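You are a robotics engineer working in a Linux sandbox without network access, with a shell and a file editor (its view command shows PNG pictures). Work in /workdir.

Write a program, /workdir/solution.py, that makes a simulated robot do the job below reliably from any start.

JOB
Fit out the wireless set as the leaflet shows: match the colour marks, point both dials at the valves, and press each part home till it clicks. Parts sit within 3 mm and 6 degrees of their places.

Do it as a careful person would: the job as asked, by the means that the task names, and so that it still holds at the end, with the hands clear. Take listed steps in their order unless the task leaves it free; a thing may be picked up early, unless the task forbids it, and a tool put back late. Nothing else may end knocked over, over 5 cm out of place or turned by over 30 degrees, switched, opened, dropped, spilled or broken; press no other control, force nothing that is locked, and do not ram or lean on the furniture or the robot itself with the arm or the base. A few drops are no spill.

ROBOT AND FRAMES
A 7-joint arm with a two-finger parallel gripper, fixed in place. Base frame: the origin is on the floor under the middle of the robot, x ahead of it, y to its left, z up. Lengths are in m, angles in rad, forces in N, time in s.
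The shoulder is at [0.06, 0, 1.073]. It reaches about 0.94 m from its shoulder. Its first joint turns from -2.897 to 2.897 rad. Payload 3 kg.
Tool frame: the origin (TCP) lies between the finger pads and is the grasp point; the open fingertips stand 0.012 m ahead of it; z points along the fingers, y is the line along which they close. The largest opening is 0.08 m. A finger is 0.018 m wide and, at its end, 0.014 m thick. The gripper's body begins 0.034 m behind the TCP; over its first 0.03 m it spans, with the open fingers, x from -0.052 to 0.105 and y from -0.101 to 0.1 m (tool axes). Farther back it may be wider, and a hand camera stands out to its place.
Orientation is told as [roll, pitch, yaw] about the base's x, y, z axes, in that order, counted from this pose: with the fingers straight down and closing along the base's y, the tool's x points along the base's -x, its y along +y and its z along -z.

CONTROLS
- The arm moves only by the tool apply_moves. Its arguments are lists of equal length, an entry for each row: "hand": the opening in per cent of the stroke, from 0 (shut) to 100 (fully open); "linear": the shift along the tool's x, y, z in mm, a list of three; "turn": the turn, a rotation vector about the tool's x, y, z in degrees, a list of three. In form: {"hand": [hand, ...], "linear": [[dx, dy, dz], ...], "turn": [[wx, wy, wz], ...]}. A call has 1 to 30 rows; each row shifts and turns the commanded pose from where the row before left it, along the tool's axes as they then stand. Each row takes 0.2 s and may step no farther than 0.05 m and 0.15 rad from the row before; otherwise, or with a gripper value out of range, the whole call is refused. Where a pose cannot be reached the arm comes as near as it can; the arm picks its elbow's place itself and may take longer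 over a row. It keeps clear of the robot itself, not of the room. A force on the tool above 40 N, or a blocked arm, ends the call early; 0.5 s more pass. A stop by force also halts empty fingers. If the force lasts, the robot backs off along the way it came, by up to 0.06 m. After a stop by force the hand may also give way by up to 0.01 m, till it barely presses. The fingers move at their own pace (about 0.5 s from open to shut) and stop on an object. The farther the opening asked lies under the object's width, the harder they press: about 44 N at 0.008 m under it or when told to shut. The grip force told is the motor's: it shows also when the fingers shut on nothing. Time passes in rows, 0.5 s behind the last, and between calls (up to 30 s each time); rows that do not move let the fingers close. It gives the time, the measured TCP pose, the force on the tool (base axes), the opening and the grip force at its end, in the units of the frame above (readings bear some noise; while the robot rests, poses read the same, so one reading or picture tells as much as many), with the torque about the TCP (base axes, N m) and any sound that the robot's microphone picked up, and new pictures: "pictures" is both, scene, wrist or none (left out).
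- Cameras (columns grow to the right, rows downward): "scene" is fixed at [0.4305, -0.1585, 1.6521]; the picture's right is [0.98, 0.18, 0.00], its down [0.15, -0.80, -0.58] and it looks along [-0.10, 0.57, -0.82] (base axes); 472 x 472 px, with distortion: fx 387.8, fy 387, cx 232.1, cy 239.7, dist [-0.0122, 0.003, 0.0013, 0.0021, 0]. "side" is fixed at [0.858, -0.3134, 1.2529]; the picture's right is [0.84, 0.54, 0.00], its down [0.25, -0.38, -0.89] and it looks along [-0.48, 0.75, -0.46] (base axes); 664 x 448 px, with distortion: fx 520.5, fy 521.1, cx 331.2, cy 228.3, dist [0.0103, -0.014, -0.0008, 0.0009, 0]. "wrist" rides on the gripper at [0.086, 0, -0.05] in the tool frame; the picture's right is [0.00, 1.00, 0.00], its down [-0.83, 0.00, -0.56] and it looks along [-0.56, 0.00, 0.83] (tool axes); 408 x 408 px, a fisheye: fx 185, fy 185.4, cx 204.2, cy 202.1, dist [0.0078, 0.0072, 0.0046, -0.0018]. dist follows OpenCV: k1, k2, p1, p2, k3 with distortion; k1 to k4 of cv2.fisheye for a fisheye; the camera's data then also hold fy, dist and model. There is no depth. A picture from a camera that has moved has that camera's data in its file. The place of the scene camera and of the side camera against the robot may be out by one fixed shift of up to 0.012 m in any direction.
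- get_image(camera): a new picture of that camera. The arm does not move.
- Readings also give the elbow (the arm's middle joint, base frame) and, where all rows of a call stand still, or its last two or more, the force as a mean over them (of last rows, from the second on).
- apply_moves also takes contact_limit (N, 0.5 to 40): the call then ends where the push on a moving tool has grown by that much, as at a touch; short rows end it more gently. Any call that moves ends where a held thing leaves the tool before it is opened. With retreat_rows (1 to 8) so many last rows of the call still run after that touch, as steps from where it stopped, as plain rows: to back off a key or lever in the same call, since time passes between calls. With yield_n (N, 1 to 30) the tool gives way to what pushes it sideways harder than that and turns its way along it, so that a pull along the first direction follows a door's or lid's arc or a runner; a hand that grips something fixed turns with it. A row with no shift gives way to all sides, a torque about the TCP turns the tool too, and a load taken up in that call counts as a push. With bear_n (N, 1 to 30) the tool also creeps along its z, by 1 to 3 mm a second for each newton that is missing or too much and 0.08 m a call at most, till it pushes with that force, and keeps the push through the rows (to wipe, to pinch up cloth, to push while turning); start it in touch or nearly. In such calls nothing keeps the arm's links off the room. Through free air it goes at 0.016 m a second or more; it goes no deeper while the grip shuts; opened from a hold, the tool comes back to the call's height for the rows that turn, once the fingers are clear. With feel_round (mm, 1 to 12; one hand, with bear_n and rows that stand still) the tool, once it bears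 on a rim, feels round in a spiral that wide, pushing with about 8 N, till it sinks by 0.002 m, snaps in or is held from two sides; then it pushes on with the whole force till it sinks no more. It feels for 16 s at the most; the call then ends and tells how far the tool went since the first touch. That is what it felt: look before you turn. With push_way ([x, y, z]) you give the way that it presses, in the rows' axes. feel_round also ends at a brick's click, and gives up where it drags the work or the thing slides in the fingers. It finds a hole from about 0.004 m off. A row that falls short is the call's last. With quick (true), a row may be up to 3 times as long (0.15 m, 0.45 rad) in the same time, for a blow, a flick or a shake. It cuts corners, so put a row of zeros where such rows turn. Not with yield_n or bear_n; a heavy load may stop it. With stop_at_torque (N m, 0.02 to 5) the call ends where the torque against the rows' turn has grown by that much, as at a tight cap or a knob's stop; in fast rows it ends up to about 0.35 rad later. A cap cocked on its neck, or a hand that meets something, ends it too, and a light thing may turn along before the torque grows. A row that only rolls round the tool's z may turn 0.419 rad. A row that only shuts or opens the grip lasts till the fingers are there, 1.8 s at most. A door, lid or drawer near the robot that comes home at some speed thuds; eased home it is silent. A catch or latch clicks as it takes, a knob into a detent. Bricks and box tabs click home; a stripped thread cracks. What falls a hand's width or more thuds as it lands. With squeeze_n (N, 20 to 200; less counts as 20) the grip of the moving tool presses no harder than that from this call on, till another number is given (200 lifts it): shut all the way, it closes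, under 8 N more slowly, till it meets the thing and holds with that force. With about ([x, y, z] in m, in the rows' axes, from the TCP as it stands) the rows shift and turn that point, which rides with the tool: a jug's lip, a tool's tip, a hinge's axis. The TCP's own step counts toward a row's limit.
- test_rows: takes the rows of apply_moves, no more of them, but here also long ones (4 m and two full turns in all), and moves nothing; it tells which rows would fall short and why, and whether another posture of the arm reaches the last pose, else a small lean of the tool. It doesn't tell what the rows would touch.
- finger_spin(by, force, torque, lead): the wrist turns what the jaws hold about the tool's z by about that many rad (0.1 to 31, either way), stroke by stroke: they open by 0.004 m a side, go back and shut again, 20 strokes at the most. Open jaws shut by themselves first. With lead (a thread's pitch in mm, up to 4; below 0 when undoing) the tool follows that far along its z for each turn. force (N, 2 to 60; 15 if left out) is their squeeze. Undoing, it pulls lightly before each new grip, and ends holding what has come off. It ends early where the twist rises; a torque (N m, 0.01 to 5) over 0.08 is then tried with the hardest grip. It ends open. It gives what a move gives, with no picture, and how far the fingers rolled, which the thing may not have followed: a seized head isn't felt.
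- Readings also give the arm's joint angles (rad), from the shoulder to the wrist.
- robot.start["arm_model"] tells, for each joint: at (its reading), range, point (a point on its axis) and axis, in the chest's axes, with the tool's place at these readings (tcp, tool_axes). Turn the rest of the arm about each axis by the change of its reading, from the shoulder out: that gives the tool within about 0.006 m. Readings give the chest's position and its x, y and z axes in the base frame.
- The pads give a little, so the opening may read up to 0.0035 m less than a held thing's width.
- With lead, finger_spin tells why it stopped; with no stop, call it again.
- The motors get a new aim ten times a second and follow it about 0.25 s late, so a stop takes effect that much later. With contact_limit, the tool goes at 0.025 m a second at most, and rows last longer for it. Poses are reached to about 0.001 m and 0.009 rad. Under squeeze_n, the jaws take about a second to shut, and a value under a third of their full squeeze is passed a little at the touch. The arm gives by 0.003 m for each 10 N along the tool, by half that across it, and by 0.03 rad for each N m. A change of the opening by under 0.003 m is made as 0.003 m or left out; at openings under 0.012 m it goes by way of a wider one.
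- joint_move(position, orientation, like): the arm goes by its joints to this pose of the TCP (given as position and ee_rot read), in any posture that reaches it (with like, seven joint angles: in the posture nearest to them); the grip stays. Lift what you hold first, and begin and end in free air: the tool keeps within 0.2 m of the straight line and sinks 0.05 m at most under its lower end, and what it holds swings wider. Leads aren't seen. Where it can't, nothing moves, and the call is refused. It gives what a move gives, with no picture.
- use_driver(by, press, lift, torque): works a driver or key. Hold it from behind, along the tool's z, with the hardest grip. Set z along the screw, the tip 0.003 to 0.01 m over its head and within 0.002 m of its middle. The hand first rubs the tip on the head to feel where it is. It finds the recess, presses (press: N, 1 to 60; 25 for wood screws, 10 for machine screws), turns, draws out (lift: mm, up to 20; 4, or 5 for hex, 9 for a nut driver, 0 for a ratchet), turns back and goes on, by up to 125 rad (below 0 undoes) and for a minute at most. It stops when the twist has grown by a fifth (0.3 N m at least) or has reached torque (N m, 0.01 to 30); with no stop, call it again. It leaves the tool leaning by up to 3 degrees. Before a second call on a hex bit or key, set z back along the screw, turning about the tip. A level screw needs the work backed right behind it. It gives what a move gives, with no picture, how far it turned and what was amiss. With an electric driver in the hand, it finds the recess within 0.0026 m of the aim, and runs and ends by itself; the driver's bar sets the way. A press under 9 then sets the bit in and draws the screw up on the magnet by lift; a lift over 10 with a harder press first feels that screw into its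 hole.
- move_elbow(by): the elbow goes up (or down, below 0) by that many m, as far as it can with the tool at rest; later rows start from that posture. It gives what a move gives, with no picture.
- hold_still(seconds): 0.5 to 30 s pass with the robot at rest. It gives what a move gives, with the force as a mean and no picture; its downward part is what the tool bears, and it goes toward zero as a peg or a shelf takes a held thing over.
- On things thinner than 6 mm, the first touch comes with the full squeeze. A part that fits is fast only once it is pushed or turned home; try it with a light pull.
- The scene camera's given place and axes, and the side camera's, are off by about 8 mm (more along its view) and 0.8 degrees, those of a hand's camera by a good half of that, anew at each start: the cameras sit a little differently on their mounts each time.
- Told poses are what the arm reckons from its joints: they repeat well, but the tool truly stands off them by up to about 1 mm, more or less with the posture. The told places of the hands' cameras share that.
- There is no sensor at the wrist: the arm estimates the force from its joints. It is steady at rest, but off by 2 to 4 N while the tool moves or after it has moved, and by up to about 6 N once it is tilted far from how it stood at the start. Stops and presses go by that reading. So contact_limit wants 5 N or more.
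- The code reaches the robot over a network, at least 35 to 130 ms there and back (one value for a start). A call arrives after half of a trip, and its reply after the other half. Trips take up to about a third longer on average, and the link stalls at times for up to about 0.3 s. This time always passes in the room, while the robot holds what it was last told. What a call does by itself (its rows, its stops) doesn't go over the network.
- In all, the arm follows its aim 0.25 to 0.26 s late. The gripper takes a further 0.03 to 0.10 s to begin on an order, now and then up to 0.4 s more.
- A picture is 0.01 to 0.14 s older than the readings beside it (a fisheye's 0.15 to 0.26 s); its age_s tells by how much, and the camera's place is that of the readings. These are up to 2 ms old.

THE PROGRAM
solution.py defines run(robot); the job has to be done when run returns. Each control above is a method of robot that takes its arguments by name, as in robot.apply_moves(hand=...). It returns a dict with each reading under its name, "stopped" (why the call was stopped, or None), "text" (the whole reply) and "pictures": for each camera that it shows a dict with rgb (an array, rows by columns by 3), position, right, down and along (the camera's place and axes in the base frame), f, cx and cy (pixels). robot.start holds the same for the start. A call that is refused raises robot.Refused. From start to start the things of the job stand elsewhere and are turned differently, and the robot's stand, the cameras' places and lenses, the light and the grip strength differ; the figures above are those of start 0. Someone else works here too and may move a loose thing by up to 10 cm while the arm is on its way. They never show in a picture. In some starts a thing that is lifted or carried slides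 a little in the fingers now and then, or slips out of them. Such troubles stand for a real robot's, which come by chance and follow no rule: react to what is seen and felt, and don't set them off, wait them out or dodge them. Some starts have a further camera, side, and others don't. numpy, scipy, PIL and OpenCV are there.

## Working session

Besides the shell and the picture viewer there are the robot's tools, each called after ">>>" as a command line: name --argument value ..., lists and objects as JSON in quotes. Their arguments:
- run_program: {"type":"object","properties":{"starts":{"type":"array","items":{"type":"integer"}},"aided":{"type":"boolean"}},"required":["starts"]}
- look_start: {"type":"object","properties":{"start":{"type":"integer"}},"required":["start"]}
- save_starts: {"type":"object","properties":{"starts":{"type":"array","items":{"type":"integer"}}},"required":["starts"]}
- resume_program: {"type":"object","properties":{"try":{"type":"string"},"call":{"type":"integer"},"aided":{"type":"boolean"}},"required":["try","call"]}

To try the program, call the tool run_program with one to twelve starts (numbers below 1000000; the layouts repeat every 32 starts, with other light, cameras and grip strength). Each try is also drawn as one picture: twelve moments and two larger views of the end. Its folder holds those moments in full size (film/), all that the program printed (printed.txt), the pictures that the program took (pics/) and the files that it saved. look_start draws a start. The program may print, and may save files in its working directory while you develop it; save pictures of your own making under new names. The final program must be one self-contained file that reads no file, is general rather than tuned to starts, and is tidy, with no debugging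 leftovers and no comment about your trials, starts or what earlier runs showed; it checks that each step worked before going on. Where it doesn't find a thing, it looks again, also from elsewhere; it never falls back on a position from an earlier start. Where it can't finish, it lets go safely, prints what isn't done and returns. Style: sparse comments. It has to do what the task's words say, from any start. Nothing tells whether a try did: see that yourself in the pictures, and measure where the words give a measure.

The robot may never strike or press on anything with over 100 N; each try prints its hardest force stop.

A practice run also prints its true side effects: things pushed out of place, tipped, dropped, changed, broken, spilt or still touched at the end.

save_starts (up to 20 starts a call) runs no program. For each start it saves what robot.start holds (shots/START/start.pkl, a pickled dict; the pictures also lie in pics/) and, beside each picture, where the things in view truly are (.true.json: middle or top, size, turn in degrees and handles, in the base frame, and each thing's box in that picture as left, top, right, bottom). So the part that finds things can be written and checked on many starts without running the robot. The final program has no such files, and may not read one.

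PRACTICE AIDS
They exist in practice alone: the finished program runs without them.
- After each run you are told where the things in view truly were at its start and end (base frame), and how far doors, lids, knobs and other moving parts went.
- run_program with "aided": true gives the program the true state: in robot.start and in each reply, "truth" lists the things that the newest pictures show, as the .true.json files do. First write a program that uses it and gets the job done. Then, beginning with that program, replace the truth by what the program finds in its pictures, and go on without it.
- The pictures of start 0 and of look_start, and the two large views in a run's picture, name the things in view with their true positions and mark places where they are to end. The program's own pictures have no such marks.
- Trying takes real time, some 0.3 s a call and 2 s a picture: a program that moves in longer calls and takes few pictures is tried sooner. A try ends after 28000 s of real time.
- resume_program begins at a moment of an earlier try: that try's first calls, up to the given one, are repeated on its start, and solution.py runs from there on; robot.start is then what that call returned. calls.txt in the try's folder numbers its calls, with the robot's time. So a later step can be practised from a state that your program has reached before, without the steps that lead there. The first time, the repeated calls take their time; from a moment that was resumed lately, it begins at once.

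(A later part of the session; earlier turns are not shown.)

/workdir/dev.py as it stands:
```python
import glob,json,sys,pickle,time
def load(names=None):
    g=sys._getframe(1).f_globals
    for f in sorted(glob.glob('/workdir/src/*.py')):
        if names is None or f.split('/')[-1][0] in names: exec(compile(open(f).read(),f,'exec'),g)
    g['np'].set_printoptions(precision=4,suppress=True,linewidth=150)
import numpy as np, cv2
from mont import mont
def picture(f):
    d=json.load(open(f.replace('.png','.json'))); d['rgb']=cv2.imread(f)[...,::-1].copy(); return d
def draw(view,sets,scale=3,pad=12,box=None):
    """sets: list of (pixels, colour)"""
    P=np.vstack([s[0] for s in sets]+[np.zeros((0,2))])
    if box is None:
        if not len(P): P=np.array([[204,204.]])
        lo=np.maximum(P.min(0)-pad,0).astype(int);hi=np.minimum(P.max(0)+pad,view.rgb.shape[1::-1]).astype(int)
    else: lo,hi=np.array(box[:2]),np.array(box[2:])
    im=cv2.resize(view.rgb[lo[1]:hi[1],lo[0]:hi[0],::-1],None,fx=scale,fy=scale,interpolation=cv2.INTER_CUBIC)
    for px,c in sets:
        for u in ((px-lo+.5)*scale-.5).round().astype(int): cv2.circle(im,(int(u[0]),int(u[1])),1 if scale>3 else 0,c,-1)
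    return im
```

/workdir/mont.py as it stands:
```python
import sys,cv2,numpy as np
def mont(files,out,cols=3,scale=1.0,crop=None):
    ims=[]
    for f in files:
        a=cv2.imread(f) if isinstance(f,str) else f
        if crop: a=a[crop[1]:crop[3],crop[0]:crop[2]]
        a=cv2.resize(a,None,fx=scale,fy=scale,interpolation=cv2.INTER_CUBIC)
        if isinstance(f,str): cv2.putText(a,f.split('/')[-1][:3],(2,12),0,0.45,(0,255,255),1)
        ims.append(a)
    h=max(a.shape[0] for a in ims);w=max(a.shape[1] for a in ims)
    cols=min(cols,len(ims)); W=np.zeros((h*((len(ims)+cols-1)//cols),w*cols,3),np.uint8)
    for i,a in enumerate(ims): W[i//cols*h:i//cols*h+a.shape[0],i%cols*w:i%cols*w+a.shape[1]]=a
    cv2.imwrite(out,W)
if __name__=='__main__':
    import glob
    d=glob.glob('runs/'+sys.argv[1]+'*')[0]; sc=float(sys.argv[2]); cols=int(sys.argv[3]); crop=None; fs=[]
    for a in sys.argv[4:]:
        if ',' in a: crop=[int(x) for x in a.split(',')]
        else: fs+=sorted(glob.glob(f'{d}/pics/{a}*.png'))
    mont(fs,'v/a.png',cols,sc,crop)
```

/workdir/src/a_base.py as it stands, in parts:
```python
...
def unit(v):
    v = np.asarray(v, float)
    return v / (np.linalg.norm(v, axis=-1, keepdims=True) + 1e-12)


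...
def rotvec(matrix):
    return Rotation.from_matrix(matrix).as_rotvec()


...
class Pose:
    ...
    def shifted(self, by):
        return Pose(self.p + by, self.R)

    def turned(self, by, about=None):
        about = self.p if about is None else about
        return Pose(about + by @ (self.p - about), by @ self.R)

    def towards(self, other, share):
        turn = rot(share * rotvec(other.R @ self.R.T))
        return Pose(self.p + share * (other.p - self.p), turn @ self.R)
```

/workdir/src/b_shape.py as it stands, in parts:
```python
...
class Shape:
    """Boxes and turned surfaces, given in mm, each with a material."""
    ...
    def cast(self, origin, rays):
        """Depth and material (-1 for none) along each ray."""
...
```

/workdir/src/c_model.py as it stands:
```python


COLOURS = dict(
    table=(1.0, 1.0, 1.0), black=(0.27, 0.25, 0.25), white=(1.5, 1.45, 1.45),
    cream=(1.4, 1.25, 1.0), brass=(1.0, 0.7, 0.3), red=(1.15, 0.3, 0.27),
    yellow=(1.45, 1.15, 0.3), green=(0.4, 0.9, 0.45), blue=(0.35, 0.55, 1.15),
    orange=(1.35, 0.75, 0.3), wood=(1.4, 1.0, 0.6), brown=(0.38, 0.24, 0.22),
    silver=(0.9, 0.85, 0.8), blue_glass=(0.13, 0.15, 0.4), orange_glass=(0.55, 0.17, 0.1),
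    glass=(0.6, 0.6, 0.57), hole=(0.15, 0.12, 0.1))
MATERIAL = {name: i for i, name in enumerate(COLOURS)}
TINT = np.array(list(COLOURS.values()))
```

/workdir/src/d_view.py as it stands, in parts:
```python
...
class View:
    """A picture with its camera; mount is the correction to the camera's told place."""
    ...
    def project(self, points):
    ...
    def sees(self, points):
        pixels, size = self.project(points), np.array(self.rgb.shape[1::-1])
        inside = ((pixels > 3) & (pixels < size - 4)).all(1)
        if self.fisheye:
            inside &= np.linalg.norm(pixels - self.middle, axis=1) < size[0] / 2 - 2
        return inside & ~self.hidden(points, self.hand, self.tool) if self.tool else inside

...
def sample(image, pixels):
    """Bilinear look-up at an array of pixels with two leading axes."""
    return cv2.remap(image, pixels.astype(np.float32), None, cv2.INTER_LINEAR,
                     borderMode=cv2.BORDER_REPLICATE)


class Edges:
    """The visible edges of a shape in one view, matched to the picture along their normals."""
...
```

View /workdir/v/a.png

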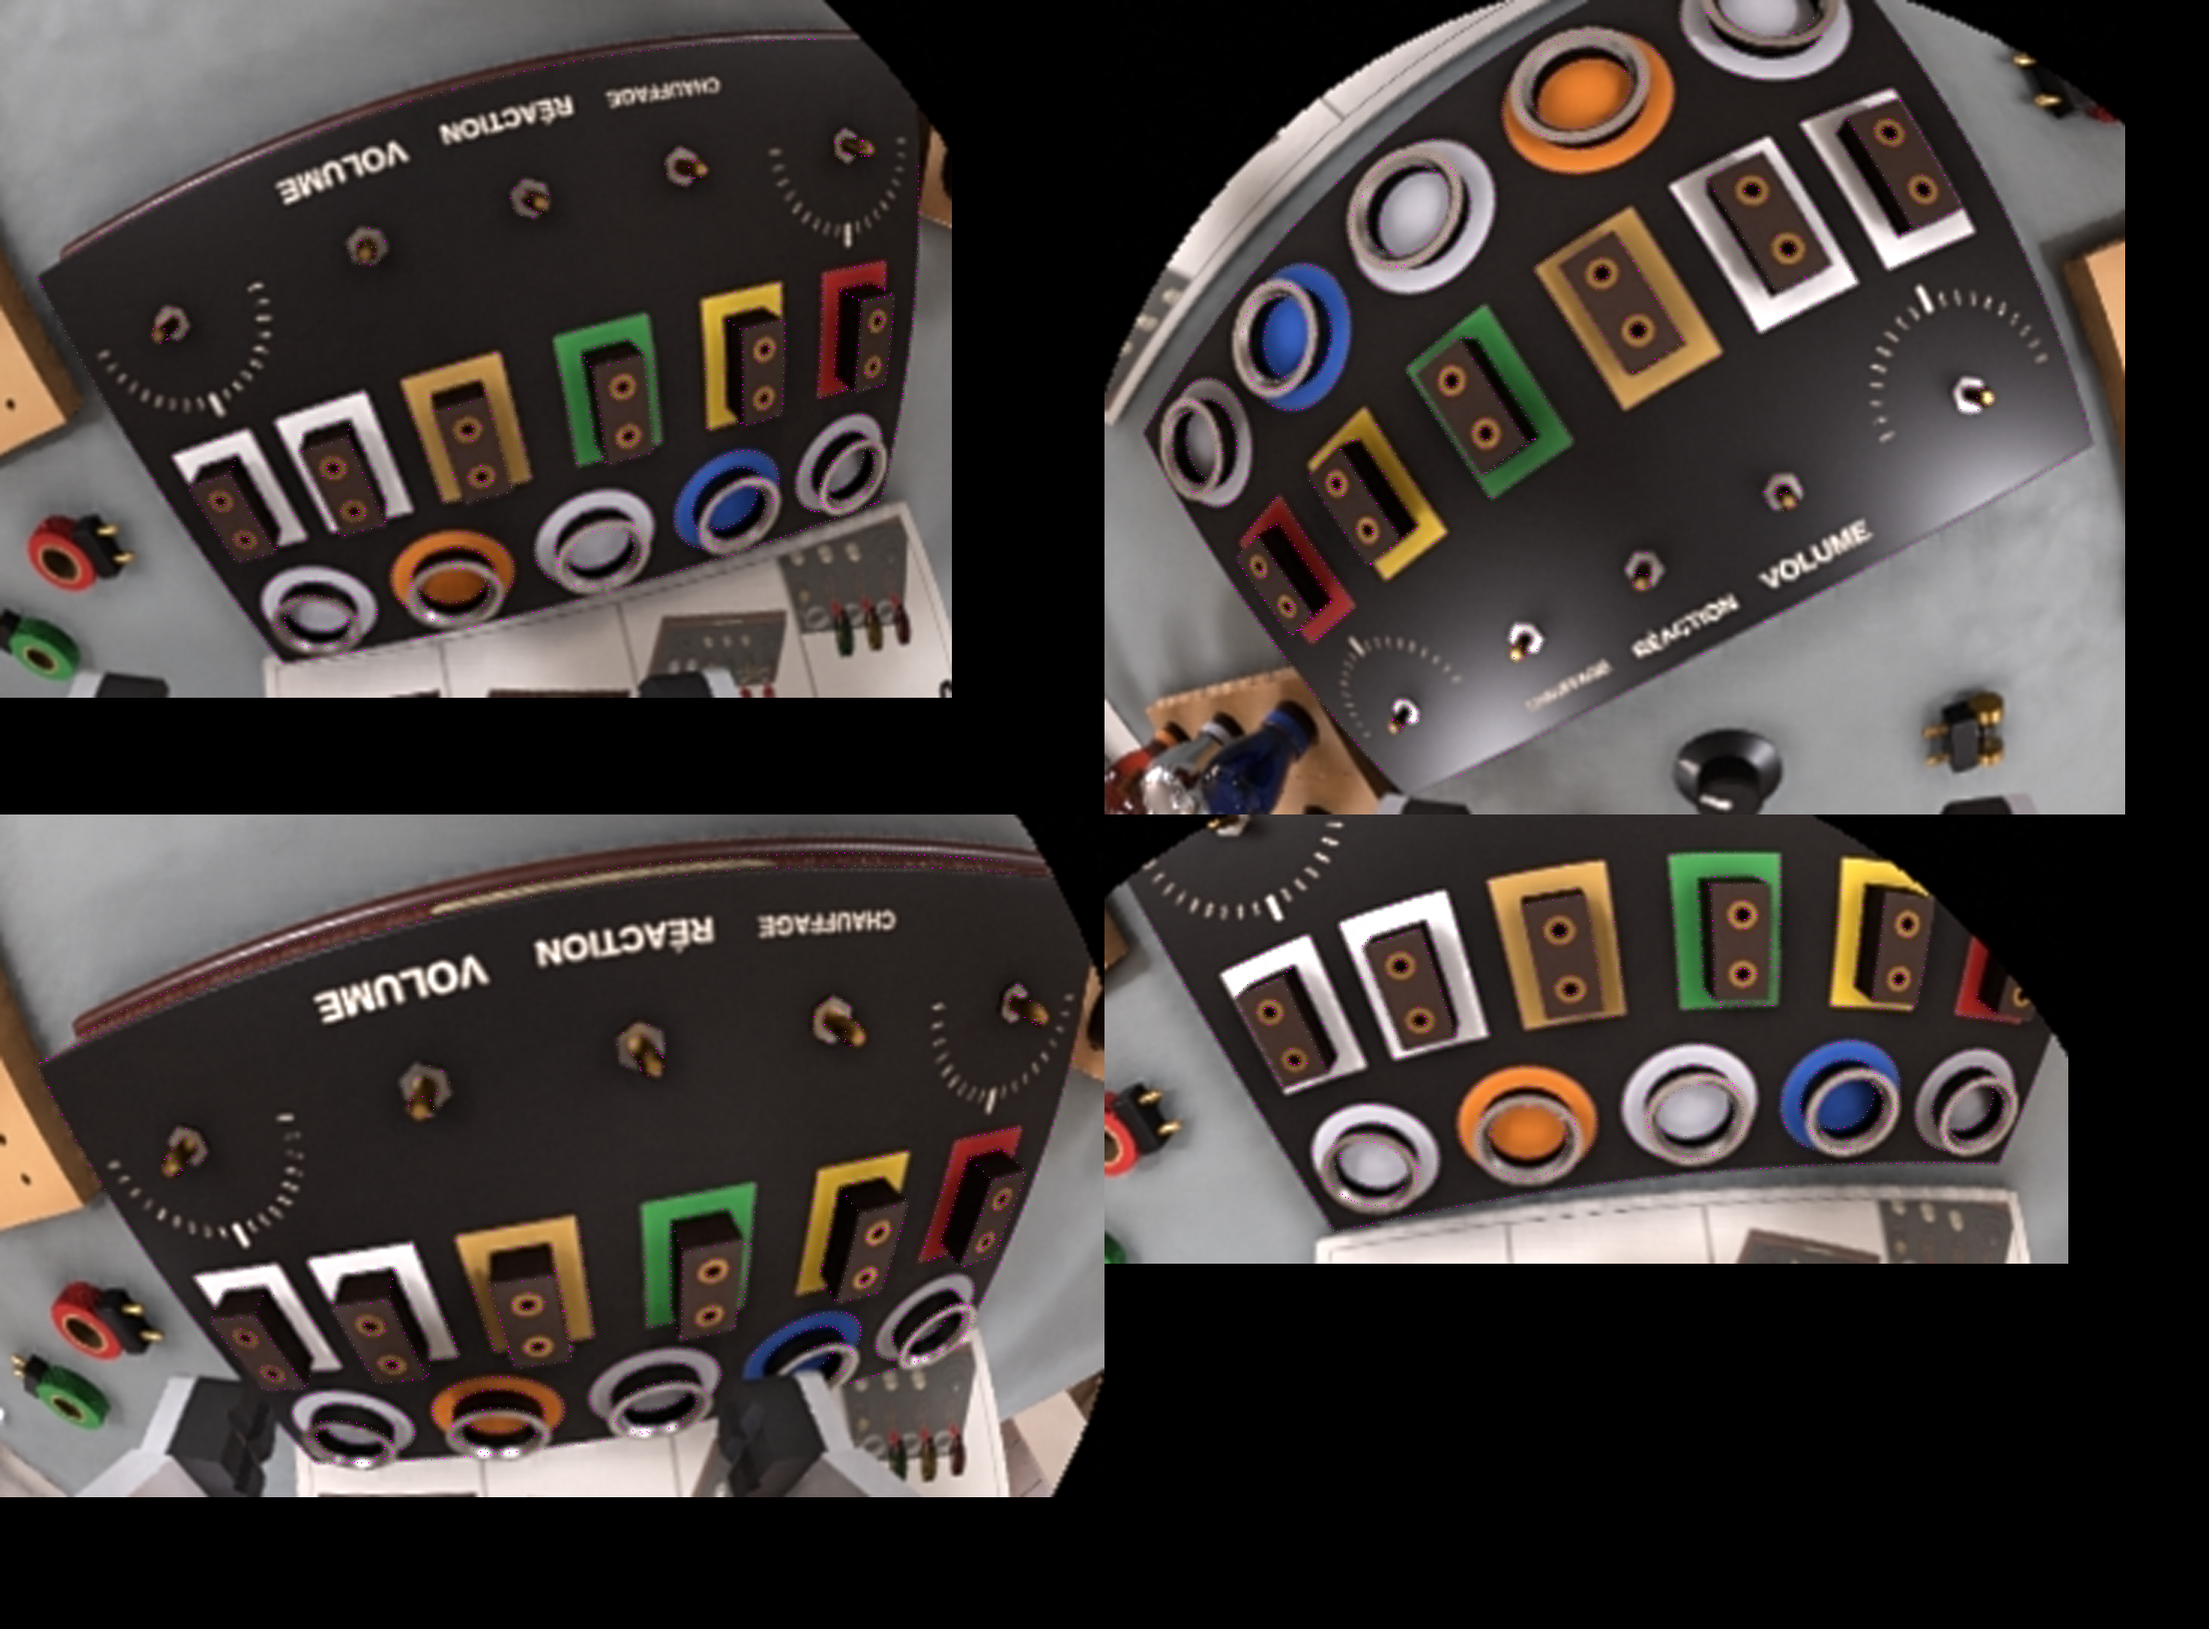

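```bash
cd /workdir; cat >> src/c_model.py <<'E'

# Places on the set, in mm from the middle of its underside: x to the right, y to the back.
DECK, BLOCK_TOP = 41.0, 54.8
SHAFT_ROW, SOCKET_ROW, VALVE_ROW = -67.4, 4.6, 70.8
KNOB_SHAFTS, DIAL_SHAFTS = (-50, 0, 50), (-118, 118)
SOCKETS = (("red", -122), ("yellow", -68), ("green", -14), ("brass", 38),
           ("white", 84), ("white", 128))
HOLDERS = (("white", -124), ("blue", -62), ("white", 0), ("orange", 62), ("white", 124))


def set_shape():
    shape = Shape(3).box("black", (0, 0, DECK - 2), (318, 208.5, 4))
    for colour, x in SOCKETS:
        shape.box(colour, (x, SOCKET_ROW, DECK), (34, 53, 0.2))
        shape.box("brown", (x, SOCKET_ROW, (DECK + BLOCK_TOP) / 2), (17.6, 37.4, BLOCK_TOP - DECK))
        for y in (-9.5, 9.5):
            shape.turned((x, SOCKET_ROW + y, BLOCK_TOP + 0.1),
                         [(4.4, 0, "brass"), (1.9, 0, "hole"), (0, 0, "hole")])
    for colour, x in HOLDERS:
        shape.turned((x, VALVE_ROW, DECK + 0.1),
                     [(26, 0, colour), (18, 0, "hole"), (18, 8.3, "silver"), (14.3, 8.3, "hole"),
                      (14.3, 0, colour), (0, 0, colour)])
    for x in KNOB_SHAFTS + DIAL_SHAFTS:
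        shape.turned((x, SHAFT_ROW, DECK),
                     [(5.6, 2, "silver"), (2.7, 2, "brass"), (2.7, 12, "brass"), (0, 12, "brass")])
    return shape


SET = set_shape()
E
cat >> src/d_view.py <<'E'


def stiffness(shift, turn, axes=np.eye(3)):
    """Weights of a pose prior, from its spreads in mm and degrees along the given axes."""
    weights = np.zeros((6, 6))
    weights[:3, :3] = axes @ np.diag(1 / (np.ones(3) * shift * MM) ** 2) @ axes.T
    weights[3:, 3:] = axes @ np.diag(1 / (np.ones(3) * turn * DEG) ** 2) @ axes.T
    return weights


FLAT = stiffness((30, 30, 0.05), (0.02, 0.02, 30))


def refine(shape, pose, views, prior, reaches=(4, 3, 2, 1.5), others=(), pivot=(0, 0, 0),
           calibrate=False, anchor=None):
    """Fits the pose to the edges in the views; returns it with the share of edges that agree.

    With calibrate, the views' common mount is fitted too."""
    anchor, mount, share = anchor or pose, views[0].mount, 0.0
    size = 12 if calibrate else 6
    weights = np.zeros((12, 12))
    weights[:6, :6], weights[6:, 6:] = prior, stiffness((5, 5, 12), 0.6)
    for reach in reaches:
        rows, errors, trust, clear = [], [], [], []
        for view in views:
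            edges = Edges(view, shape, pose, others)
            edges.match(pose, reach)
            error, world, slope = edges.errors(pose)
            eye = view.pose
            rows.append(np.c_[slope, np.cross(world - pose(pivot), slope),
                              -slope @ eye.R, -np.cross(world - eye.p, slope) @ eye.R])
            errors.append(error), trust.append(edges.weight), clear.append(~edges.plain)
        rows = np.vstack(rows)[:, :size]
        errors, trust, clear = (np.concatenate(a) for a in (errors, trust, clear))
        if clear.sum() < 8:
            return pose, 0.0
        off = np.r_[pose(pivot) - anchor(pivot), rotvec(pose.R @ anchor.R.T),
                    mount.p, rotvec(mount.R)][:size]
        step, hold = np.zeros(size), weights[:size, :size]
        for _ in range(6):
            w = trust / (1 + ((errors + rows @ step) / (0.3 * reach)) ** 2)
            step = -np.linalg.solve(rows.T @ (rows * w[:, None]) + hold,
                                    rows.T @ (w * errors) + hold @ off)
        pose = pose.turned(rot(step[3:6]), pose(pivot)).shifted(step[:3])
        if calibrate:
            better = mount @ Pose(step[6:9], rot(step[9:]))
            mount.p, mount.R = better.p, better.R
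        share = np.mean(((np.abs(errors + rows @ step) < 0.8) & (trust > 0.2))[clear])
    return pose, share


def plan_view(view, xs, ys, z):
    """The picture laid onto a level plane, with the mask of what it shows."""
    points = np.stack(np.broadcast_arrays(xs[None, :], ys[:, None], z), -1)
    seen = view.sees(points.reshape(-1, 3)).reshape(points.shape[:2])
    return sample(view.image, view.project(points)) * seen[..., None], seen


def find_set(view, table, near=None):
    """The set's pose by its pattern of colour marks, with the strength of the match."""
    cell, centre, span = 4 * MM, (0.2, 0.0), 1.1
    if near is not None:
        cell, centre, span = 2 * MM, near.p[:2], 0.26
    xs, ys = (np.arange(c - span, c + span, cell) for c in centre)
    plan = plan_view(view, xs, ys, table + DECK * MM)[0].astype(np.float32)
    ticks = np.arange(-round(0.2 / cell), round(0.2 / cell) + 1) * cell
    grid = np.stack(np.broadcast_arrays(ticks[None, :], ticks[:, None], -2.0), -1)
    material = SET.cast(2 * EZ, unit(grid.reshape(-1, 3)))[1].reshape(grid.shape[:2])
    pattern = TINT[np.maximum(material, 0)].astype(np.float32)

    def contrast(image):
        image = np.dstack([image.mean(2), 2 * (image[..., 0] - image[..., 1]),
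                           2 * (image[..., 1] - image[..., 2])])
        return cv2.GaussianBlur(image, (0, 0), 1) - cv2.GaussianBlur(image, (0, 0), 0.02 / cell)

    plan, pattern, best = contrast(plan), contrast(pattern), (-1.0, None)
    pattern *= ndimage.binary_dilation(material >= 0, iterations=2)[..., None]
    facing = 0 if near is None else rotvec(near.R)[2] / DEG
    for turn in np.arange(0, 360, 4.0) if near is None else facing + np.arange(-5, 5.1, 1):
        spin = cv2.getRotationMatrix2D((len(ticks) // 2,) * 2, -turn, 1)
        match = cv2.matchTemplate(plan, cv2.warpAffine(pattern, spin, pattern.shape[:2]),
                                  cv2.TM_CCORR)
        energy = cv2.boxFilter((plan * plan).sum(2), -1, (int(0.28 / cell),) * 2, normalize=False)
        half = len(ticks) // 2
        match /= np.sqrt((energy[half:-half, half:-half] + 20) * (pattern * pattern).sum())
        row, column = np.unravel_index(match.argmax(), match.shape)
        if match[row, column] > best[0]:
            where = (xs[column + half], ys[row + half], table)
            best = match[row, column], Pose(where, rot(EZ * turn * DEG))
    return best[1], best[0]
E
cat > t1.py <<'E'
from dev import *
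load('abcd')
out={};ims=[]
for s in range(32):
    d=pickle.load(open(f'shots/{s}/start.pkl','rb')); v=View(d['pictures']['scene']); t=time.time()
    p,sc=find_set(v,0.74); p,sh=refine(SET,p,[v],FLAT,(3,2,1.5))
    out[s]=(p.p,p.R); sho=np.array([0.06,0,0.74])
    r=[np.linalg.norm(p([x*MM,VALVE_ROW*MM,0])-sho) for x in(-124,0,124)]
    print(s,p.p[:2].round(3),round(rotvec(p.R)[2]/DEG,1),round(sc,2),round(sh,2),'robot in set frame',p.inv()(sho)[:2].round(3),np.round(r,3),round(time.time()-t,1))
    xs=np.arange(-.62,.66,.002);ys=np.arange(.3,-.42,-.002)
    P=p(np.stack(np.broadcast_arrays(xs[None],ys[:,None],0.015),-1)); ims.append(sample(v.rgb,v.project(P))[...,::-1])
pickle.dump(out,open('sets.pkl','wb'))
mont(ims[:12],'v/a.png',3,0.9)
E
python3 t1.py
```

```text
0 [0.515 0.549] -45.0 0.64 0.69 robot in set frame [ 0.067 -0.71 ] [0.803 0.783 0.783] 2.6
1 [0.491 0.566] -44.4 0.53 0.85 robot in set frame [ 0.089 -0.706] [0.806 0.782 0.778] 2.5
2 [ 0.797 -0.045] -89.8 0.62 0.74 robot in set frame [-0.048 -0.737] [0.811 0.809 0.826] 2.7
3 [0.696 0.108] -90.4 0.47 0.6 robot in set frame [ 0.112 -0.635] [0.744 0.714 0.706] 2.6
4 [0.747 0.19 ] -90.2 0.51 0.67 robot in set frame [ 0.192 -0.687] [0.821 0.782 0.761] 2.4
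5 [0.752 0.034] -89.8 0.57 0.81 robot in set frame [ 0.032 -0.692] [0.779 0.764 0.769] 2.5
6 [0.703 0.103] -90.4 0.5 0.64 robot in set frame [ 0.108 -0.642] [0.75  0.721 0.713] 2.5
7 [0.505 0.572] -44.5 0.53 0.81 robot in set frame [ 0.083 -0.72 ] [0.817 0.795 0.792] 2.5
8 [0.733 0.2  ] -90.2 0.46 0.63 robot in set frame [ 0.203 -0.672] [0.812 0.77  0.747] 2.5
9 [0.706 0.133] -89.8 0.46 0.8 robot in set frame [ 0.131 -0.646] [0.761 0.729 0.717] 2.4
10 [0.592 0.471] -44.9 0.6 0.68 robot in set frame [-0.045 -0.709] [0.784 0.781 0.798] 2.4
11 [ 0.505 -0.486] -134.7 0.45 0.74 robot in set frame [-0.033 -0.658] [0.734 0.729 0.745] 2.4
12 [0.762 0.18 ] -90.3 0.49 0.8 robot in set frame [ 0.184 -0.701] [0.831 0.794 0.775] 2.4
13 [0.431 0.62 ] -45.4 0.58 0.66 robot in set frame [ 0.181 -0.7  ] [0.829 0.792 0.773] 2.4
14 [0.502 0.559] -44.9 0.56 0.58 robot in set frame [ 0.081 -0.708] [0.805 0.783 0.78 ] 2.5
15 [ 0.706 -0.046] -90.0 0.56 0.78 robot in set frame [-0.045 -0.647] [0.722 0.719 0.737] 2.5
16 [0.721 0.025] -89.8 0.43 0.8 robot in set frame [ 0.023 -0.661] [0.747 0.732 0.739] 2.5
17 [0.696 0.161] -90.0 0.57 0.74 robot in set frame [ 0.161 -0.636] [0.762 0.725 0.708] 2.4
18 [ 0.748 -0.018] -89.8 0.62 0.72 robot in set frame [-0.021 -0.688] [0.765 0.759 0.772] 2.4
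19 [0.599 0.467] -45.4 0.6 0.79 robot in set frame [-0.046 -0.711] [0.786 0.783 0.8  ] 2.4
20 [ 0.708 -0.033] -89.7 0.43 0.81 robot in set frame [-0.036 -0.648] [0.724 0.72  0.737] 2.5
21 [0.705 0.105] -90.1 0.69 0.75 robot in set frame [ 0.107 -0.645] [0.752 0.724 0.716] 2.6
22 [0.553 0.6  ] -44.8 0.54 0.73 robot in set frame [ 0.073 -0.773] [0.867 0.847 0.845] 2.5
23 [0.703 0.12 ] -90.0 0.49 0.49 robot in set frame [ 0.12  -0.643] [0.754 0.724 0.714] 2.5
24 [0.591 0.486] -44.4 0.57 0.69 robot in set frame [-0.039 -0.718] [0.794 0.79  0.806] 2.5
25 [0.662 0.407] -44.3 0.53 0.63 robot in set frame [-0.146 -0.712] [0.783 0.796 0.828] 2.5
26 [0.558 0.525] -42.6 0.31 0.36 robot in set frame [-0.011 -0.724] [0.803 0.795 0.806] 2.5
27 [0.568 0.521] -44.7 0.56 0.83 robot in set frame [ 0.005 -0.727] [0.809 0.798 0.807] 2.5
28 [0.494 0.628] -44.9 0.51 0.65 robot in set frame [ 0.136 -0.751] [0.862 0.833 0.821] 2.5
29 [0.693 0.036] -89.3 0.61 0.73 robot in set frame [ 0.028 -0.634] [0.721 0.705 0.711] 2.5
30 [0.53  0.592] -45.0 0.44 0.71 robot in set frame [ 0.087 -0.751] [0.849 0.826 0.823] 2.5
31 [0.689 0.18 ] -89.8 0.49 0.83 robot in set frame [ 0.178 -0.629] [0.763 0.723 0.702] 2.4
```

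View /workdir/v/a.png

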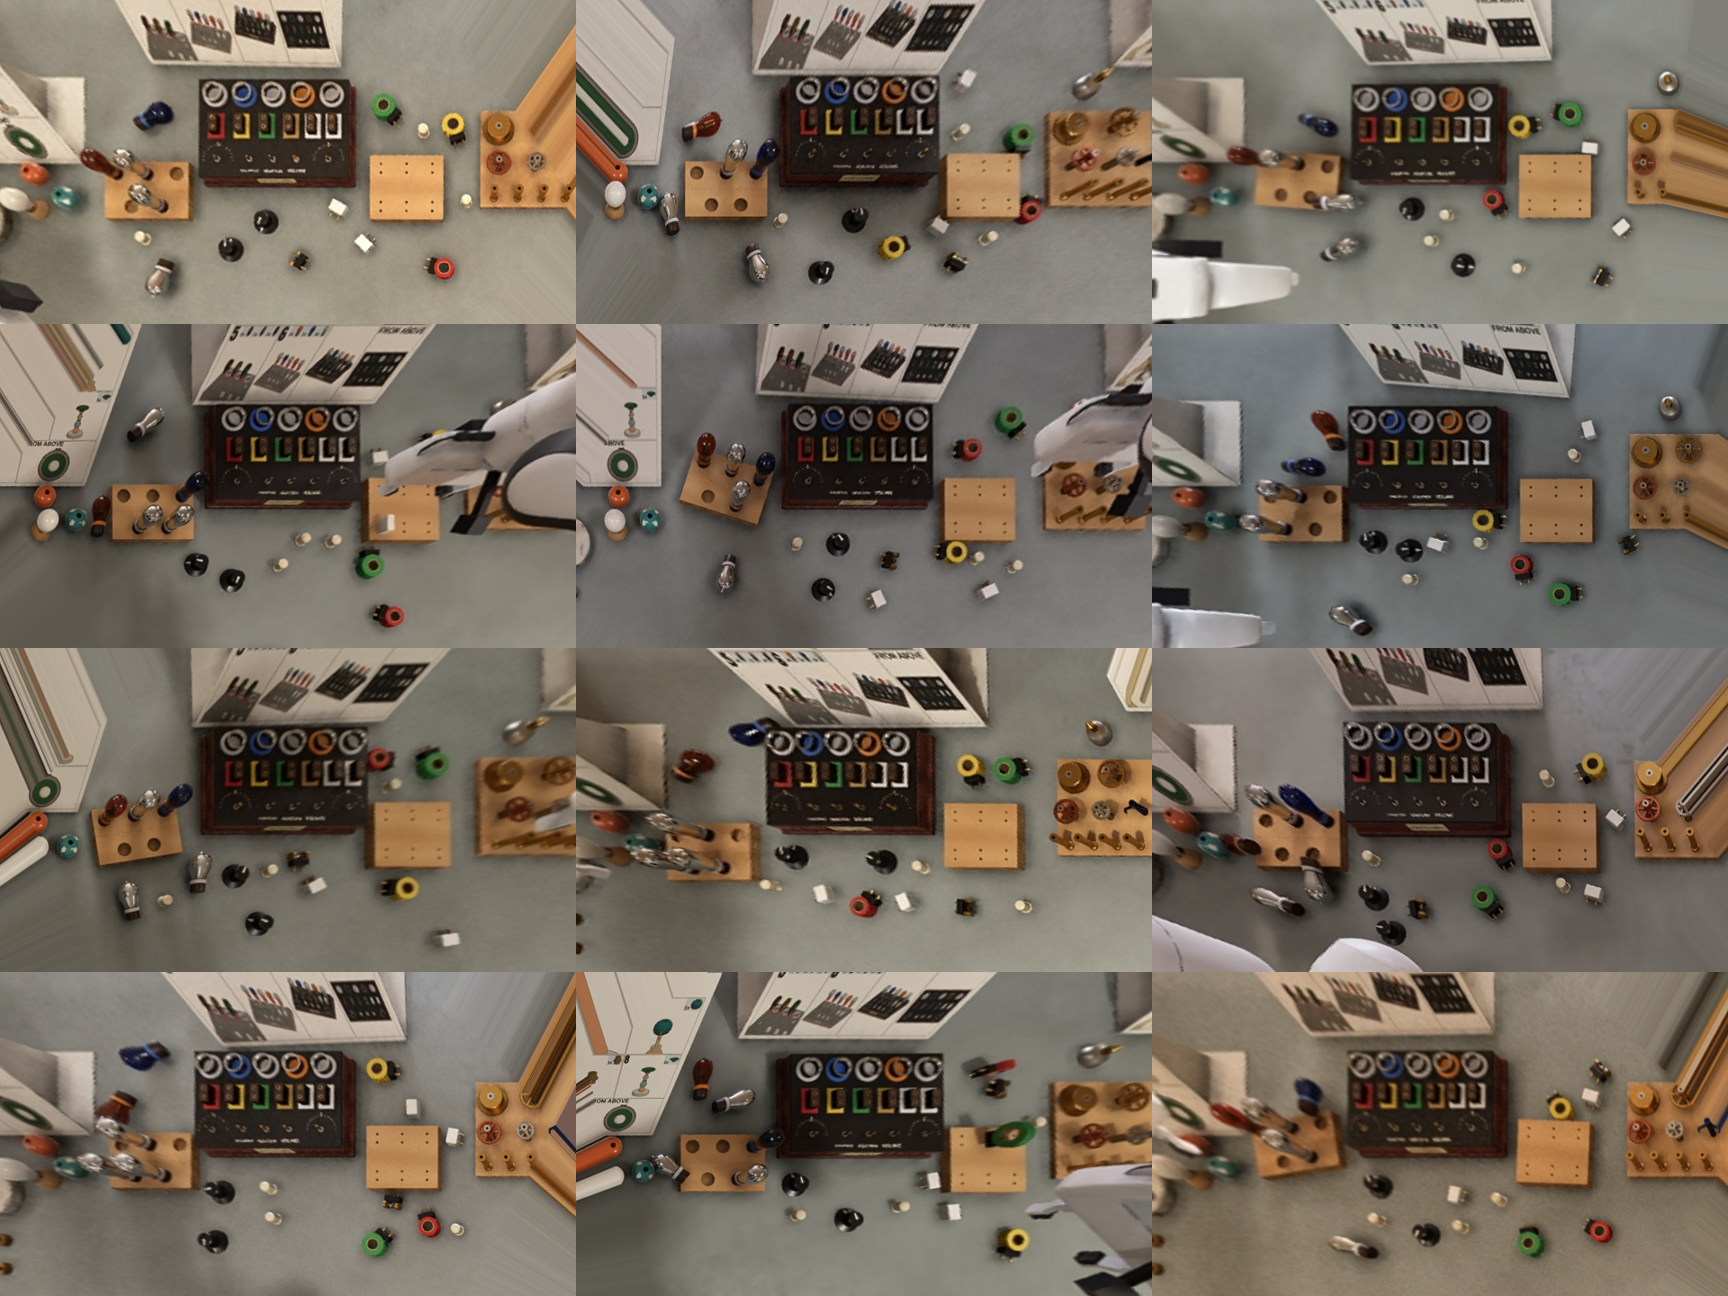

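```bash
cd /workdir; cat > src/f_arm.py <<'E'


# ---------------------------------------------------------------- the arm

class Kinematics:
    def __init__(self, start):
        model = start["arm_model"]
        chest = Pose(start["chest position"], np.array(start["chest axes"]).T)
        self.zero = np.array(model["at"])
        self.low, self.high = np.array(model["range"]).T
        self.points, self.axes = chest(model["point"]), unit(model["axis"] @ chest.R.T)
        self.tool = chest @ Pose(model["tcp"], np.array(model["tool_axes"]).T)
        self.shoulder = self.points[1]

    def forward(self, q):
        """Tool places and axes, joint places and axes, for an array of postures."""
        R, t = np.broadcast_to(np.eye(3), (len(q), 3, 3)), np.zeros((len(q), 3))
        points, axes = [], []
        for point, axis, turn in zip(self.points, self.axes, (q - self.zero).T[..., None, None]):
            points.append(R @ point + t), axes.append(R @ axis)
            cross = np.cross(np.eye(3), axis)
            R = R @ (np.eye(3) + np.sin(turn) * cross + (1 - np.cos(turn)) * (cross @ cross))
            t = points[-1] - R @ point
        return R @ self.tool.p + t, R @ self.tool.R, np.stack(points, 1), np.stack(axes, 1)

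    def solve(self, poses, seeds=None):
        """Elbow-up postures for the poses and their room to the nearest limit (< 0: no way)."""
        p, R = np.array([a.p for a in poses]), np.array([a.R for a in poses])
        if seeds is None:
            q = np.tile([0, 0.4, 0, 1.9, 0, 1.1, 0.0], (len(p), 1))
            wrist = p - 0.2 * R[:, :, 2] - self.shoulder
            q[:, 0] = np.arctan2(wrist[:, 1], wrist[:, 0])
            _, now, _, axes = self.forward(q)
            change = R @ now.transpose(0, 2, 1)
            twist = Rotation.from_matrix(change).as_quat()
            q[:, 6] = 2 * np.arctan2((twist[:, :3] * axes[:, 6]).sum(1), twist[:, 3])
        else:
            q = np.array(seeds, float)
        for step in range(24):
            at, now, points, axes = self.forward(q)
            error = np.c_[p - at, 0.3 * rotvec(R @ now.transpose(0, 2, 1))]
            J = np.concatenate([np.cross(axes, at[:, None] - points), 0.3 * axes], 2)
            back = J @ np.linalg.inv(J.transpose(0, 2, 1) @ J + 1e-4 * np.eye(6))
            wish = -0.5 * q * (np.arange(7) == 2) * (step < 18)
            error -= np.einsum("nj,nji->ni", wish, J)
            move = wish + np.einsum("nji,ni->nj", back, error)
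            q += move / np.maximum(1, np.abs(move).max(1, keepdims=True) / 0.4)
            q[:, 3] = np.maximum(q[:, 3], 0.55)
        if seeds is None:
            middle = (self.low[6] + self.high[6]) / 2
            q[:, 6] = (q[:, 6] - middle + np.pi) % (2 * np.pi) + middle - np.pi
        room = np.minimum(np.minimum(q - self.low, self.high - q).min(1), q[:, 3] - 0.55)
        return q, np.where(np.linalg.norm(error, axis=1) < MM, room, -1.0)


class Arm:
    def __init__(self, robot):
        self.robot, self.reading = robot, robot.start
        self.kinematics = Kinematics(robot.start)
        self.aim, self.opening = self.pose, 0.08
        self.mount = Pose()
        self.heard = ""

    @property
    def pose(self):
        turn = Rotation.from_euler("xyz", self.reading["ee_rot"]).as_matrix()
        return Pose(self.reading["position"], turn @ DOWN)

    @property
    def joints(self):
        return np.array(self.reading["joint angles"])

    @property
    def width(self):
        return self.reading["width"]

    @property
    def force(self):
        return np.array(self.reading["ft_force"])

    def follow(self, poses, step=0.04, rest=0, **options):
        """Goes through the poses in straight lines; returns why it stopped, if it did."""
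        path = [self.aim]
        for goal in poses:
            last = path[-1]
            count = int(np.ceil(max(np.linalg.norm(goal.p - last.p) / step, 1e-3,
                                    np.linalg.norm(rotvec(goal.R @ last.R.T)) / 0.14)))
            path += [last.towards(goal, (i + 1) / count) for i in range(count)]
        path += [path[-1]] * rest
        rows = [a.inv() @ b for a, b in zip(path, path[1:])]
        self.heard = ""
        for first in range(0, len(rows), 30):
            batch = rows[first:first + 30]
            self.reading = self.robot.apply_moves(
                hand=[float(self.opening / 0.08 * 100)] * len(batch),
                linear=[(row.p / MM).tolist() for row in batch],
                turn=[(rotvec(row.R) / DEG).tolist() for row in batch], **options)
            self.heard += self.reading["text"]
            self.aim = path[first + len(batch)]
            if self.reading["stopped"]:
                self.aim = self.pose
                return self.reading["stopped"]
        return None

    def grip(self, opening):
        self.opening = float(np.clip(opening, 0, 0.08))
        return self.follow([], rest=1)

    def look(self):
        picture = self.robot.get_image(camera="wrist")["pictures"]["wrist"]
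        return View(picture, self.mount, self.pose, self.width)
E
cat > xa.py <<'E'
from dev import *
load('abcdf')
def T(yaw,tilt=0,roll=0): return rot(EZ*yaw*DEG)@rot(EY*tilt*DEG)@rot(EX*roll*DEG)@DOWN
class XA(Arm):
    def extra(s): return [l[:150] for l in s.heard.split('\n') if l.split(':')[0] not in ('clock','position','ee_rot','ft_force','torque','width','gripper_force','joint angles','elbow','chest position','chest axes',"joints allow a turn about the tool's z of",'stops so far')]
    def say(s,tag=''): print(tag,'p',s.pose.p,'e',((s.pose.p-s.aim.p)/MM).round(1),(rotvec(s.pose.R@s.aim.R.T)/DEG).round(1),'F',s.force,'T',s.reading['torque'],'w',s.width,s.reading['gripper_force'],'t',s.reading['clock'],s.extra())
    def travel(s,goal,z=0.95,rest=2):
        K=s.kinematics; q1,room=K.solve([goal]); q0=s.joints
        if room[0]<0.05: print('ROOM',room,q1)
        n=int(max(2,np.abs(q1-q0).max()/0.11,np.linalg.norm(goal.p-s.aim.p)/0.04))+1; sh=np.linspace(0,1,n)
        _,R,_,_=K.forward(q0+sh[:,None]*(q1[0]-q0))
        za=max(z,s.aim.p[2]);zb=max(z,goal.p[2])
        path=[Pose(np.r_[(s.aim.p+(goal.p-s.aim.p)*a)[:2],za+(zb-za)*a],r) for a,r in zip(sh,R)]
        r=s.follow(path+[goal],rest=rest); print('travel',q1[0].round(2),s.joints.round(2),((s.pose.p-goal.p)/MM).round(1),r)
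    def view(s,c,dist,yaw,off=0,tilt=10,z=0.93):
        """camera at dist from c, off degrees from vertical (towards tool +x)"""
        R=T(yaw,tilt); d=rot(EZ*yaw*DEG)@np.array([-np.sin(off*DEG),0,np.cos(off*DEG)])
        s.travel(Pose(np.array(c)+d*dist-R@[0.086,0,-0.05],R),z); return s.look()
    def truth(s,name):
        t=s.robot.get_image(camera='scene')['truth']
        return [(a['name'],a['centre'],a['yaw'],a['tilt']) for a in t if name in a['name']]
E
cat > solution.py <<'E'
import sys; sys.path.insert(0,'/workdir')
from xa import *
sys.stdout=open('log.txt','w',buffering=1)
def run(robot):
    x=XA(robot); t0=time.time()
    for c,d in [((0.551,-0.037,0.748),.12),((0.533,0.103,0.748),.1),((0.441,0.134,0.748),.1),((0.468,0.249,0.752),.11),((0.569,0.313,0.75),.1),((0.494,0.475,0.758),.14)]:
        x.view(c,d,0,0,z=0.85); x.view(c,d,80,35,5,z=0.85); x.view(c,d,-70,50,-5,z=0.85)
    x.view((0.70,0.44,0.79),.2,30,40,0);x.view((0.70,0.44,0.79),.2,-30,30,0)
    x.view((0.79,-0.10,0.748),.16,-10,20,-10);x.view((0.79,-0.10,0.748),.16,-50,40,-10)
    x.view((0.88,0.18,0.9),.35,0,70,-25,z=1.0); x.view((0.88,0.18,0.9),.35,30,60,-25,z=1.0)
    print(time.time()-t0)
E
```

```text
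(no output)
```

>>> run_program --starts '[4]'

```text
start 4: the program ran to its end; ended at 117 s after 49 calls; force stops 0; side effects: none; picture: runs/007_start4/film.png
truly, at the start (base frame, m): silver valve middle [0.494, 0.475, 0.758], turned 55.0 degrees; blue valve middle [0.712, 0.398, 0.791], turned -108.0 degrees; silver valve middle [0.732, 0.461, 0.791], turned -108.0 degrees; orange valve middle [0.752, 0.524, 0.791], turned -108.0 degrees; silver valve middle [0.653, 0.452, 0.791], turned -108.0 degrees; red coil middle [0.786, -0.075, 0.748], turned 85.0 degrees; yellow coil middle [0.551, -0.037, 0.748], turned 81.0 degrees; green coil middle [0.845, -0.184, 0.748], turned -139.0 degrees; crystal detector middle [0.533, 0.103, 0.748], turned 77.0 degrees; white link plug middle [0.441, 0.134, 0.748], turned 114.0 degrees; white link plug middle [0.466, -0.122, 0.748], turned 24.0 degrees; tuning dial middle [0.468, 0.249, 0.752], turned 144.0 degrees; tuning dial middle [0.572, 0.215, 0.752], turned -53.0 degrees; small cream knob middle [0.569, 0.313, 0.75], turned 21.0 degrees; small cream knob middle [0.518, -0.186, 0.75], turned -177.0 degrees; small cream knob middle [0.537, -0.099, 0.75], turned 33.0 degrees
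truly, at the end (base frame, m): silver valve middle [0.494, 0.475, 0.758], turned 55.0 degrees; blue valve middle [0.712, 0.398, 0.791], turned -108.0 degrees; silver valve middle [0.732, 0.461, 0.791], turned -108.0 degrees; orange valve middle [0.752, 0.524, 0.791], turned -108.0 degrees; silver valve middle [0.653, 0.452, 0.791], turned -108.0 degrees; red coil middle [0.786, -0.075, 0.748], turned 85.0 degrees; yellow coil middle [0.551, -0.037, 0.748], turned 81.0 degrees; green coil middle [0.845, -0.184, 0.748], turned -139.0 degrees; crystal detector middle [0.583, 0.131, 0.748], turned 73.0 degrees; white link plug middle [0.441, 0.134, 0.748], turned 114.0 degrees; white link plug middle [0.466, -0.122, 0.748], turned 24.0 degrees; tuning dial middle [0.468, 0.249, 0.752], turned 144.0 degrees; tuning dial middle [0.572, 0.215, 0.752], turned -53.0 degrees; small cream knob middle [0.569, 0.313, 0.75], turned 21.0 degrees; small cream knob middle [0.518, -0.186, 0.75], turned -177.0 degrees; small cream knob middle [0.537, -0.099, 0.75], turned 33.0 degrees
```

```bash
cd /workdir; cat runs/007*/log.txt | cut -c1-200; ls runs/007*/pics/*wrist.png | xargs -n1 basename | cut -c1-3 | xargs
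```

```text
travel [-0.06  0.56 -0.    2.   -0.02  0.76 -0.05] [-0.03  0.56 -0.03  2.    0.01  0.76 -0.07] [-0.   0.  -0.4] None
travel [-0.04  0.41 -0.01  2.38 -0.23  0.37 -1.23] [-0.15  0.41  0.09  2.38 -0.33  0.38 -1.16] [-0.3 -0.1 -0.4] None
travel [-0.06  0.42 -0.02  2.42 -0.26  0.28  1.39] [ 0.17  0.42 -0.2   2.42  0.01  0.27  1.19] [-0.4 -0.2  0.9] None
travel [0.18 0.58 0.   2.03 0.05 0.7  0.14] [ 0.11  0.58  0.06  2.04 -0.01  0.7   0.18] [-0.6 -0.4  0.9] None
travel [ 0.27  0.46 -0.01  2.36 -0.21  0.37 -0.94] [ 0.06  0.46  0.17  2.35 -0.41  0.4  -0.81] [ 0.  -0.4  1. ] None
travel [ 0.2   0.45 -0.02  2.41 -0.28  0.28  1.66] [ 0.33  0.44 -0.13  2.42 -0.1   0.27  1.54] [ 0.  -0.7  1.6] None
travel [0.28 0.42 0.   2.34 0.09 0.55 0.2 ] [0.17 0.42 0.1  2.34 0.   0.56 0.26] [-0.1 -0.7  1.9] None
travel [ 0.39  0.34 -0.02  2.6  -0.27  0.26 -0.76] [ 0.2   0.34  0.13  2.59 -0.46  0.28 -0.62] [-1.2 -1.1  1.8] None
travel [ 0.32  0.33 -0.06  2.65 -0.43  0.16  1.91] [ 0.33  0.32 -0.06  2.66 -0.41  0.16  1.88] [-0.5 -0.7  2. ] None
travel [0.46 0.51 0.   2.11 0.12 0.68 0.36] [ 0.23  0.52  0.23  2.11 -0.06  0.68  0.49] [-0.9  0.   2.2] None
travel [ 0.58  0.42 -0.01  2.36 -0.15  0.42 -0.68] [ 0.2   0.44  0.34  2.35 -0.47  0.48 -0.46] [-0.7 -0.2  2.4] None
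travel [ 0.54  0.4  -0.01  2.43 -0.25  0.33  1.99] [ 0.59  0.4  -0.05  2.44 -0.21  0.34  1.96] [-0.2 -0.7  2.3] None
travel [0.47 0.82 0.   1.58 0.1  0.91 0.41] [ 0.33  0.82  0.17  1.58 -0.06  0.91  0.5 ] [-0.8 -0.2  2.3] None
travel [ 0.59  0.68 -0.    1.89 -0.1   0.63 -0.72] [ 0.28  0.71  0.32  1.88 -0.44  0.68 -0.51] [-0.1 -0.5  2.3] None
travel [ 0.54  0.64 -0.01  2.   -0.16  0.52  1.9 ] [ 0.65  0.64 -0.1   2.   -0.04  0.52  1.82] [-0.7  0.1  2. ] None
travel [0.72 0.82 0.   1.44 0.13 1.02 0.65] [ 0.53  0.83  0.26  1.44 -0.09  1.03  0.76] [-1.   0.4  2.4] None
travel [ 0.84  0.67 -0.    1.77 -0.07  0.78 -0.51] [ 0.46  0.72  0.42  1.76 -0.44  0.83 -0.28] [-0.7  0.   2.3] None
ROOM [-0.0968] [[ 0.8684  0.6987 -0.002   1.7594 -0.112   0.7299  2.1738]]
travel [ 0.87  0.7  -0.    1.76 -0.11  0.73  2.17] [ 1.12  0.71 -0.28  1.77  0.17  0.73  2.  ] [-1.  -0.6  3.8] None
travel [ 0.61  0.77 -0.    1.38 -0.    0.99  0.08] [ 0.66  0.77 -0.07  1.38  0.06  0.99  0.05] [-0.6 -0.1  3.5] None
travel [ 0.62  0.9  -0.    1.1  -0.    1.14  1.14] [ 0.77  0.91 -0.25  1.1   0.21  1.16  1.05] [-0.9  0.3  3.9] None
travel [-0.14  0.87 -0.    1.34 -0.01  0.76  0.04] [ 0.07  0.89 -0.28  1.32  0.28  0.79 -0.1 ] [0.9 0.8 3.8] None
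travel [-0.11  0.79 -0.    1.54 -0.19  0.69  0.9 ] [ 0.25  0.84 -0.44  1.54  0.3   0.7   0.62] [-0.   0.1  3.7] None
travel [ 0.3   0.13 -0.    2.21 -0.32  0.4   0.57] [ 0.7   0.13 -0.4   2.22 -0.21  0.4   0.49] [-0.7  0.1  3.8] None
travel [ 0.1   0.14  0.    2.04  0.32  0.59 -0.65] [ 0.39  0.14 -0.3   2.03  0.39  0.61 -0.7 ] [-0.   0.2  3. ] None
220.04757142066956
000 002 005 008 010 013 016 018 021 024 026 029 032 034 037 040 042 045 048 051 053 057 059 062 064
```

```bash
cd /workdir; cat > t2.py <<'E'
from fitset import *
mount=Pose(*pickle.load(open('mount4.pkl','rb')))
fs=sorted(glob.glob('runs/007*/pics/*wrist.png'))[1:]
V=[wrist(f,mount) for f in fs]
C=[(0.551,-0.037,0.748),(0.583,0.131,0.748),(0.441,0.134,0.748),(0.468,0.249,0.752),(0.569,0.313,0.75),(0.494,0.475,0.758)]
def crop(v,c,half,n=330):
    z=unit(np.array(c)-v.pose.p); x=unit(np.cross(z,EZ+0.01*EX)); y=np.cross(z,x); t=np.linspace(-half,half,n)
    return cv2.remap(v.rgb[...,::-1],v.project(np.array(c)+t[None,:,None]*x+t[:,None,None]*y).astype(np.float32),None,cv2.INTER_CUBIC)
if __name__=='__main__':
    ims=[crop(V[i*3+j],C[i],[.045,.035,.035,.035,.025,.055][i],280) for j in range(3) for i in range(6)]
    ims+=[crop(V[18],(0.712,0.398,0.791),.055,280),crop(V[18],(0.653,0.452,0.791),.055,280),crop(V[19],(0.752,0.524,0.791),.055,280),crop(V[19],(0.712,0.398,0.791),.055,280),crop(V[20],(0.786,-0.075,0.748),.045,280),crop(V[20],(0.845,-0.184,0.748),.045,280)]
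    mont(ims,'v/a.png',6)
E
python3 t2.py
```

```text
(no output)
```

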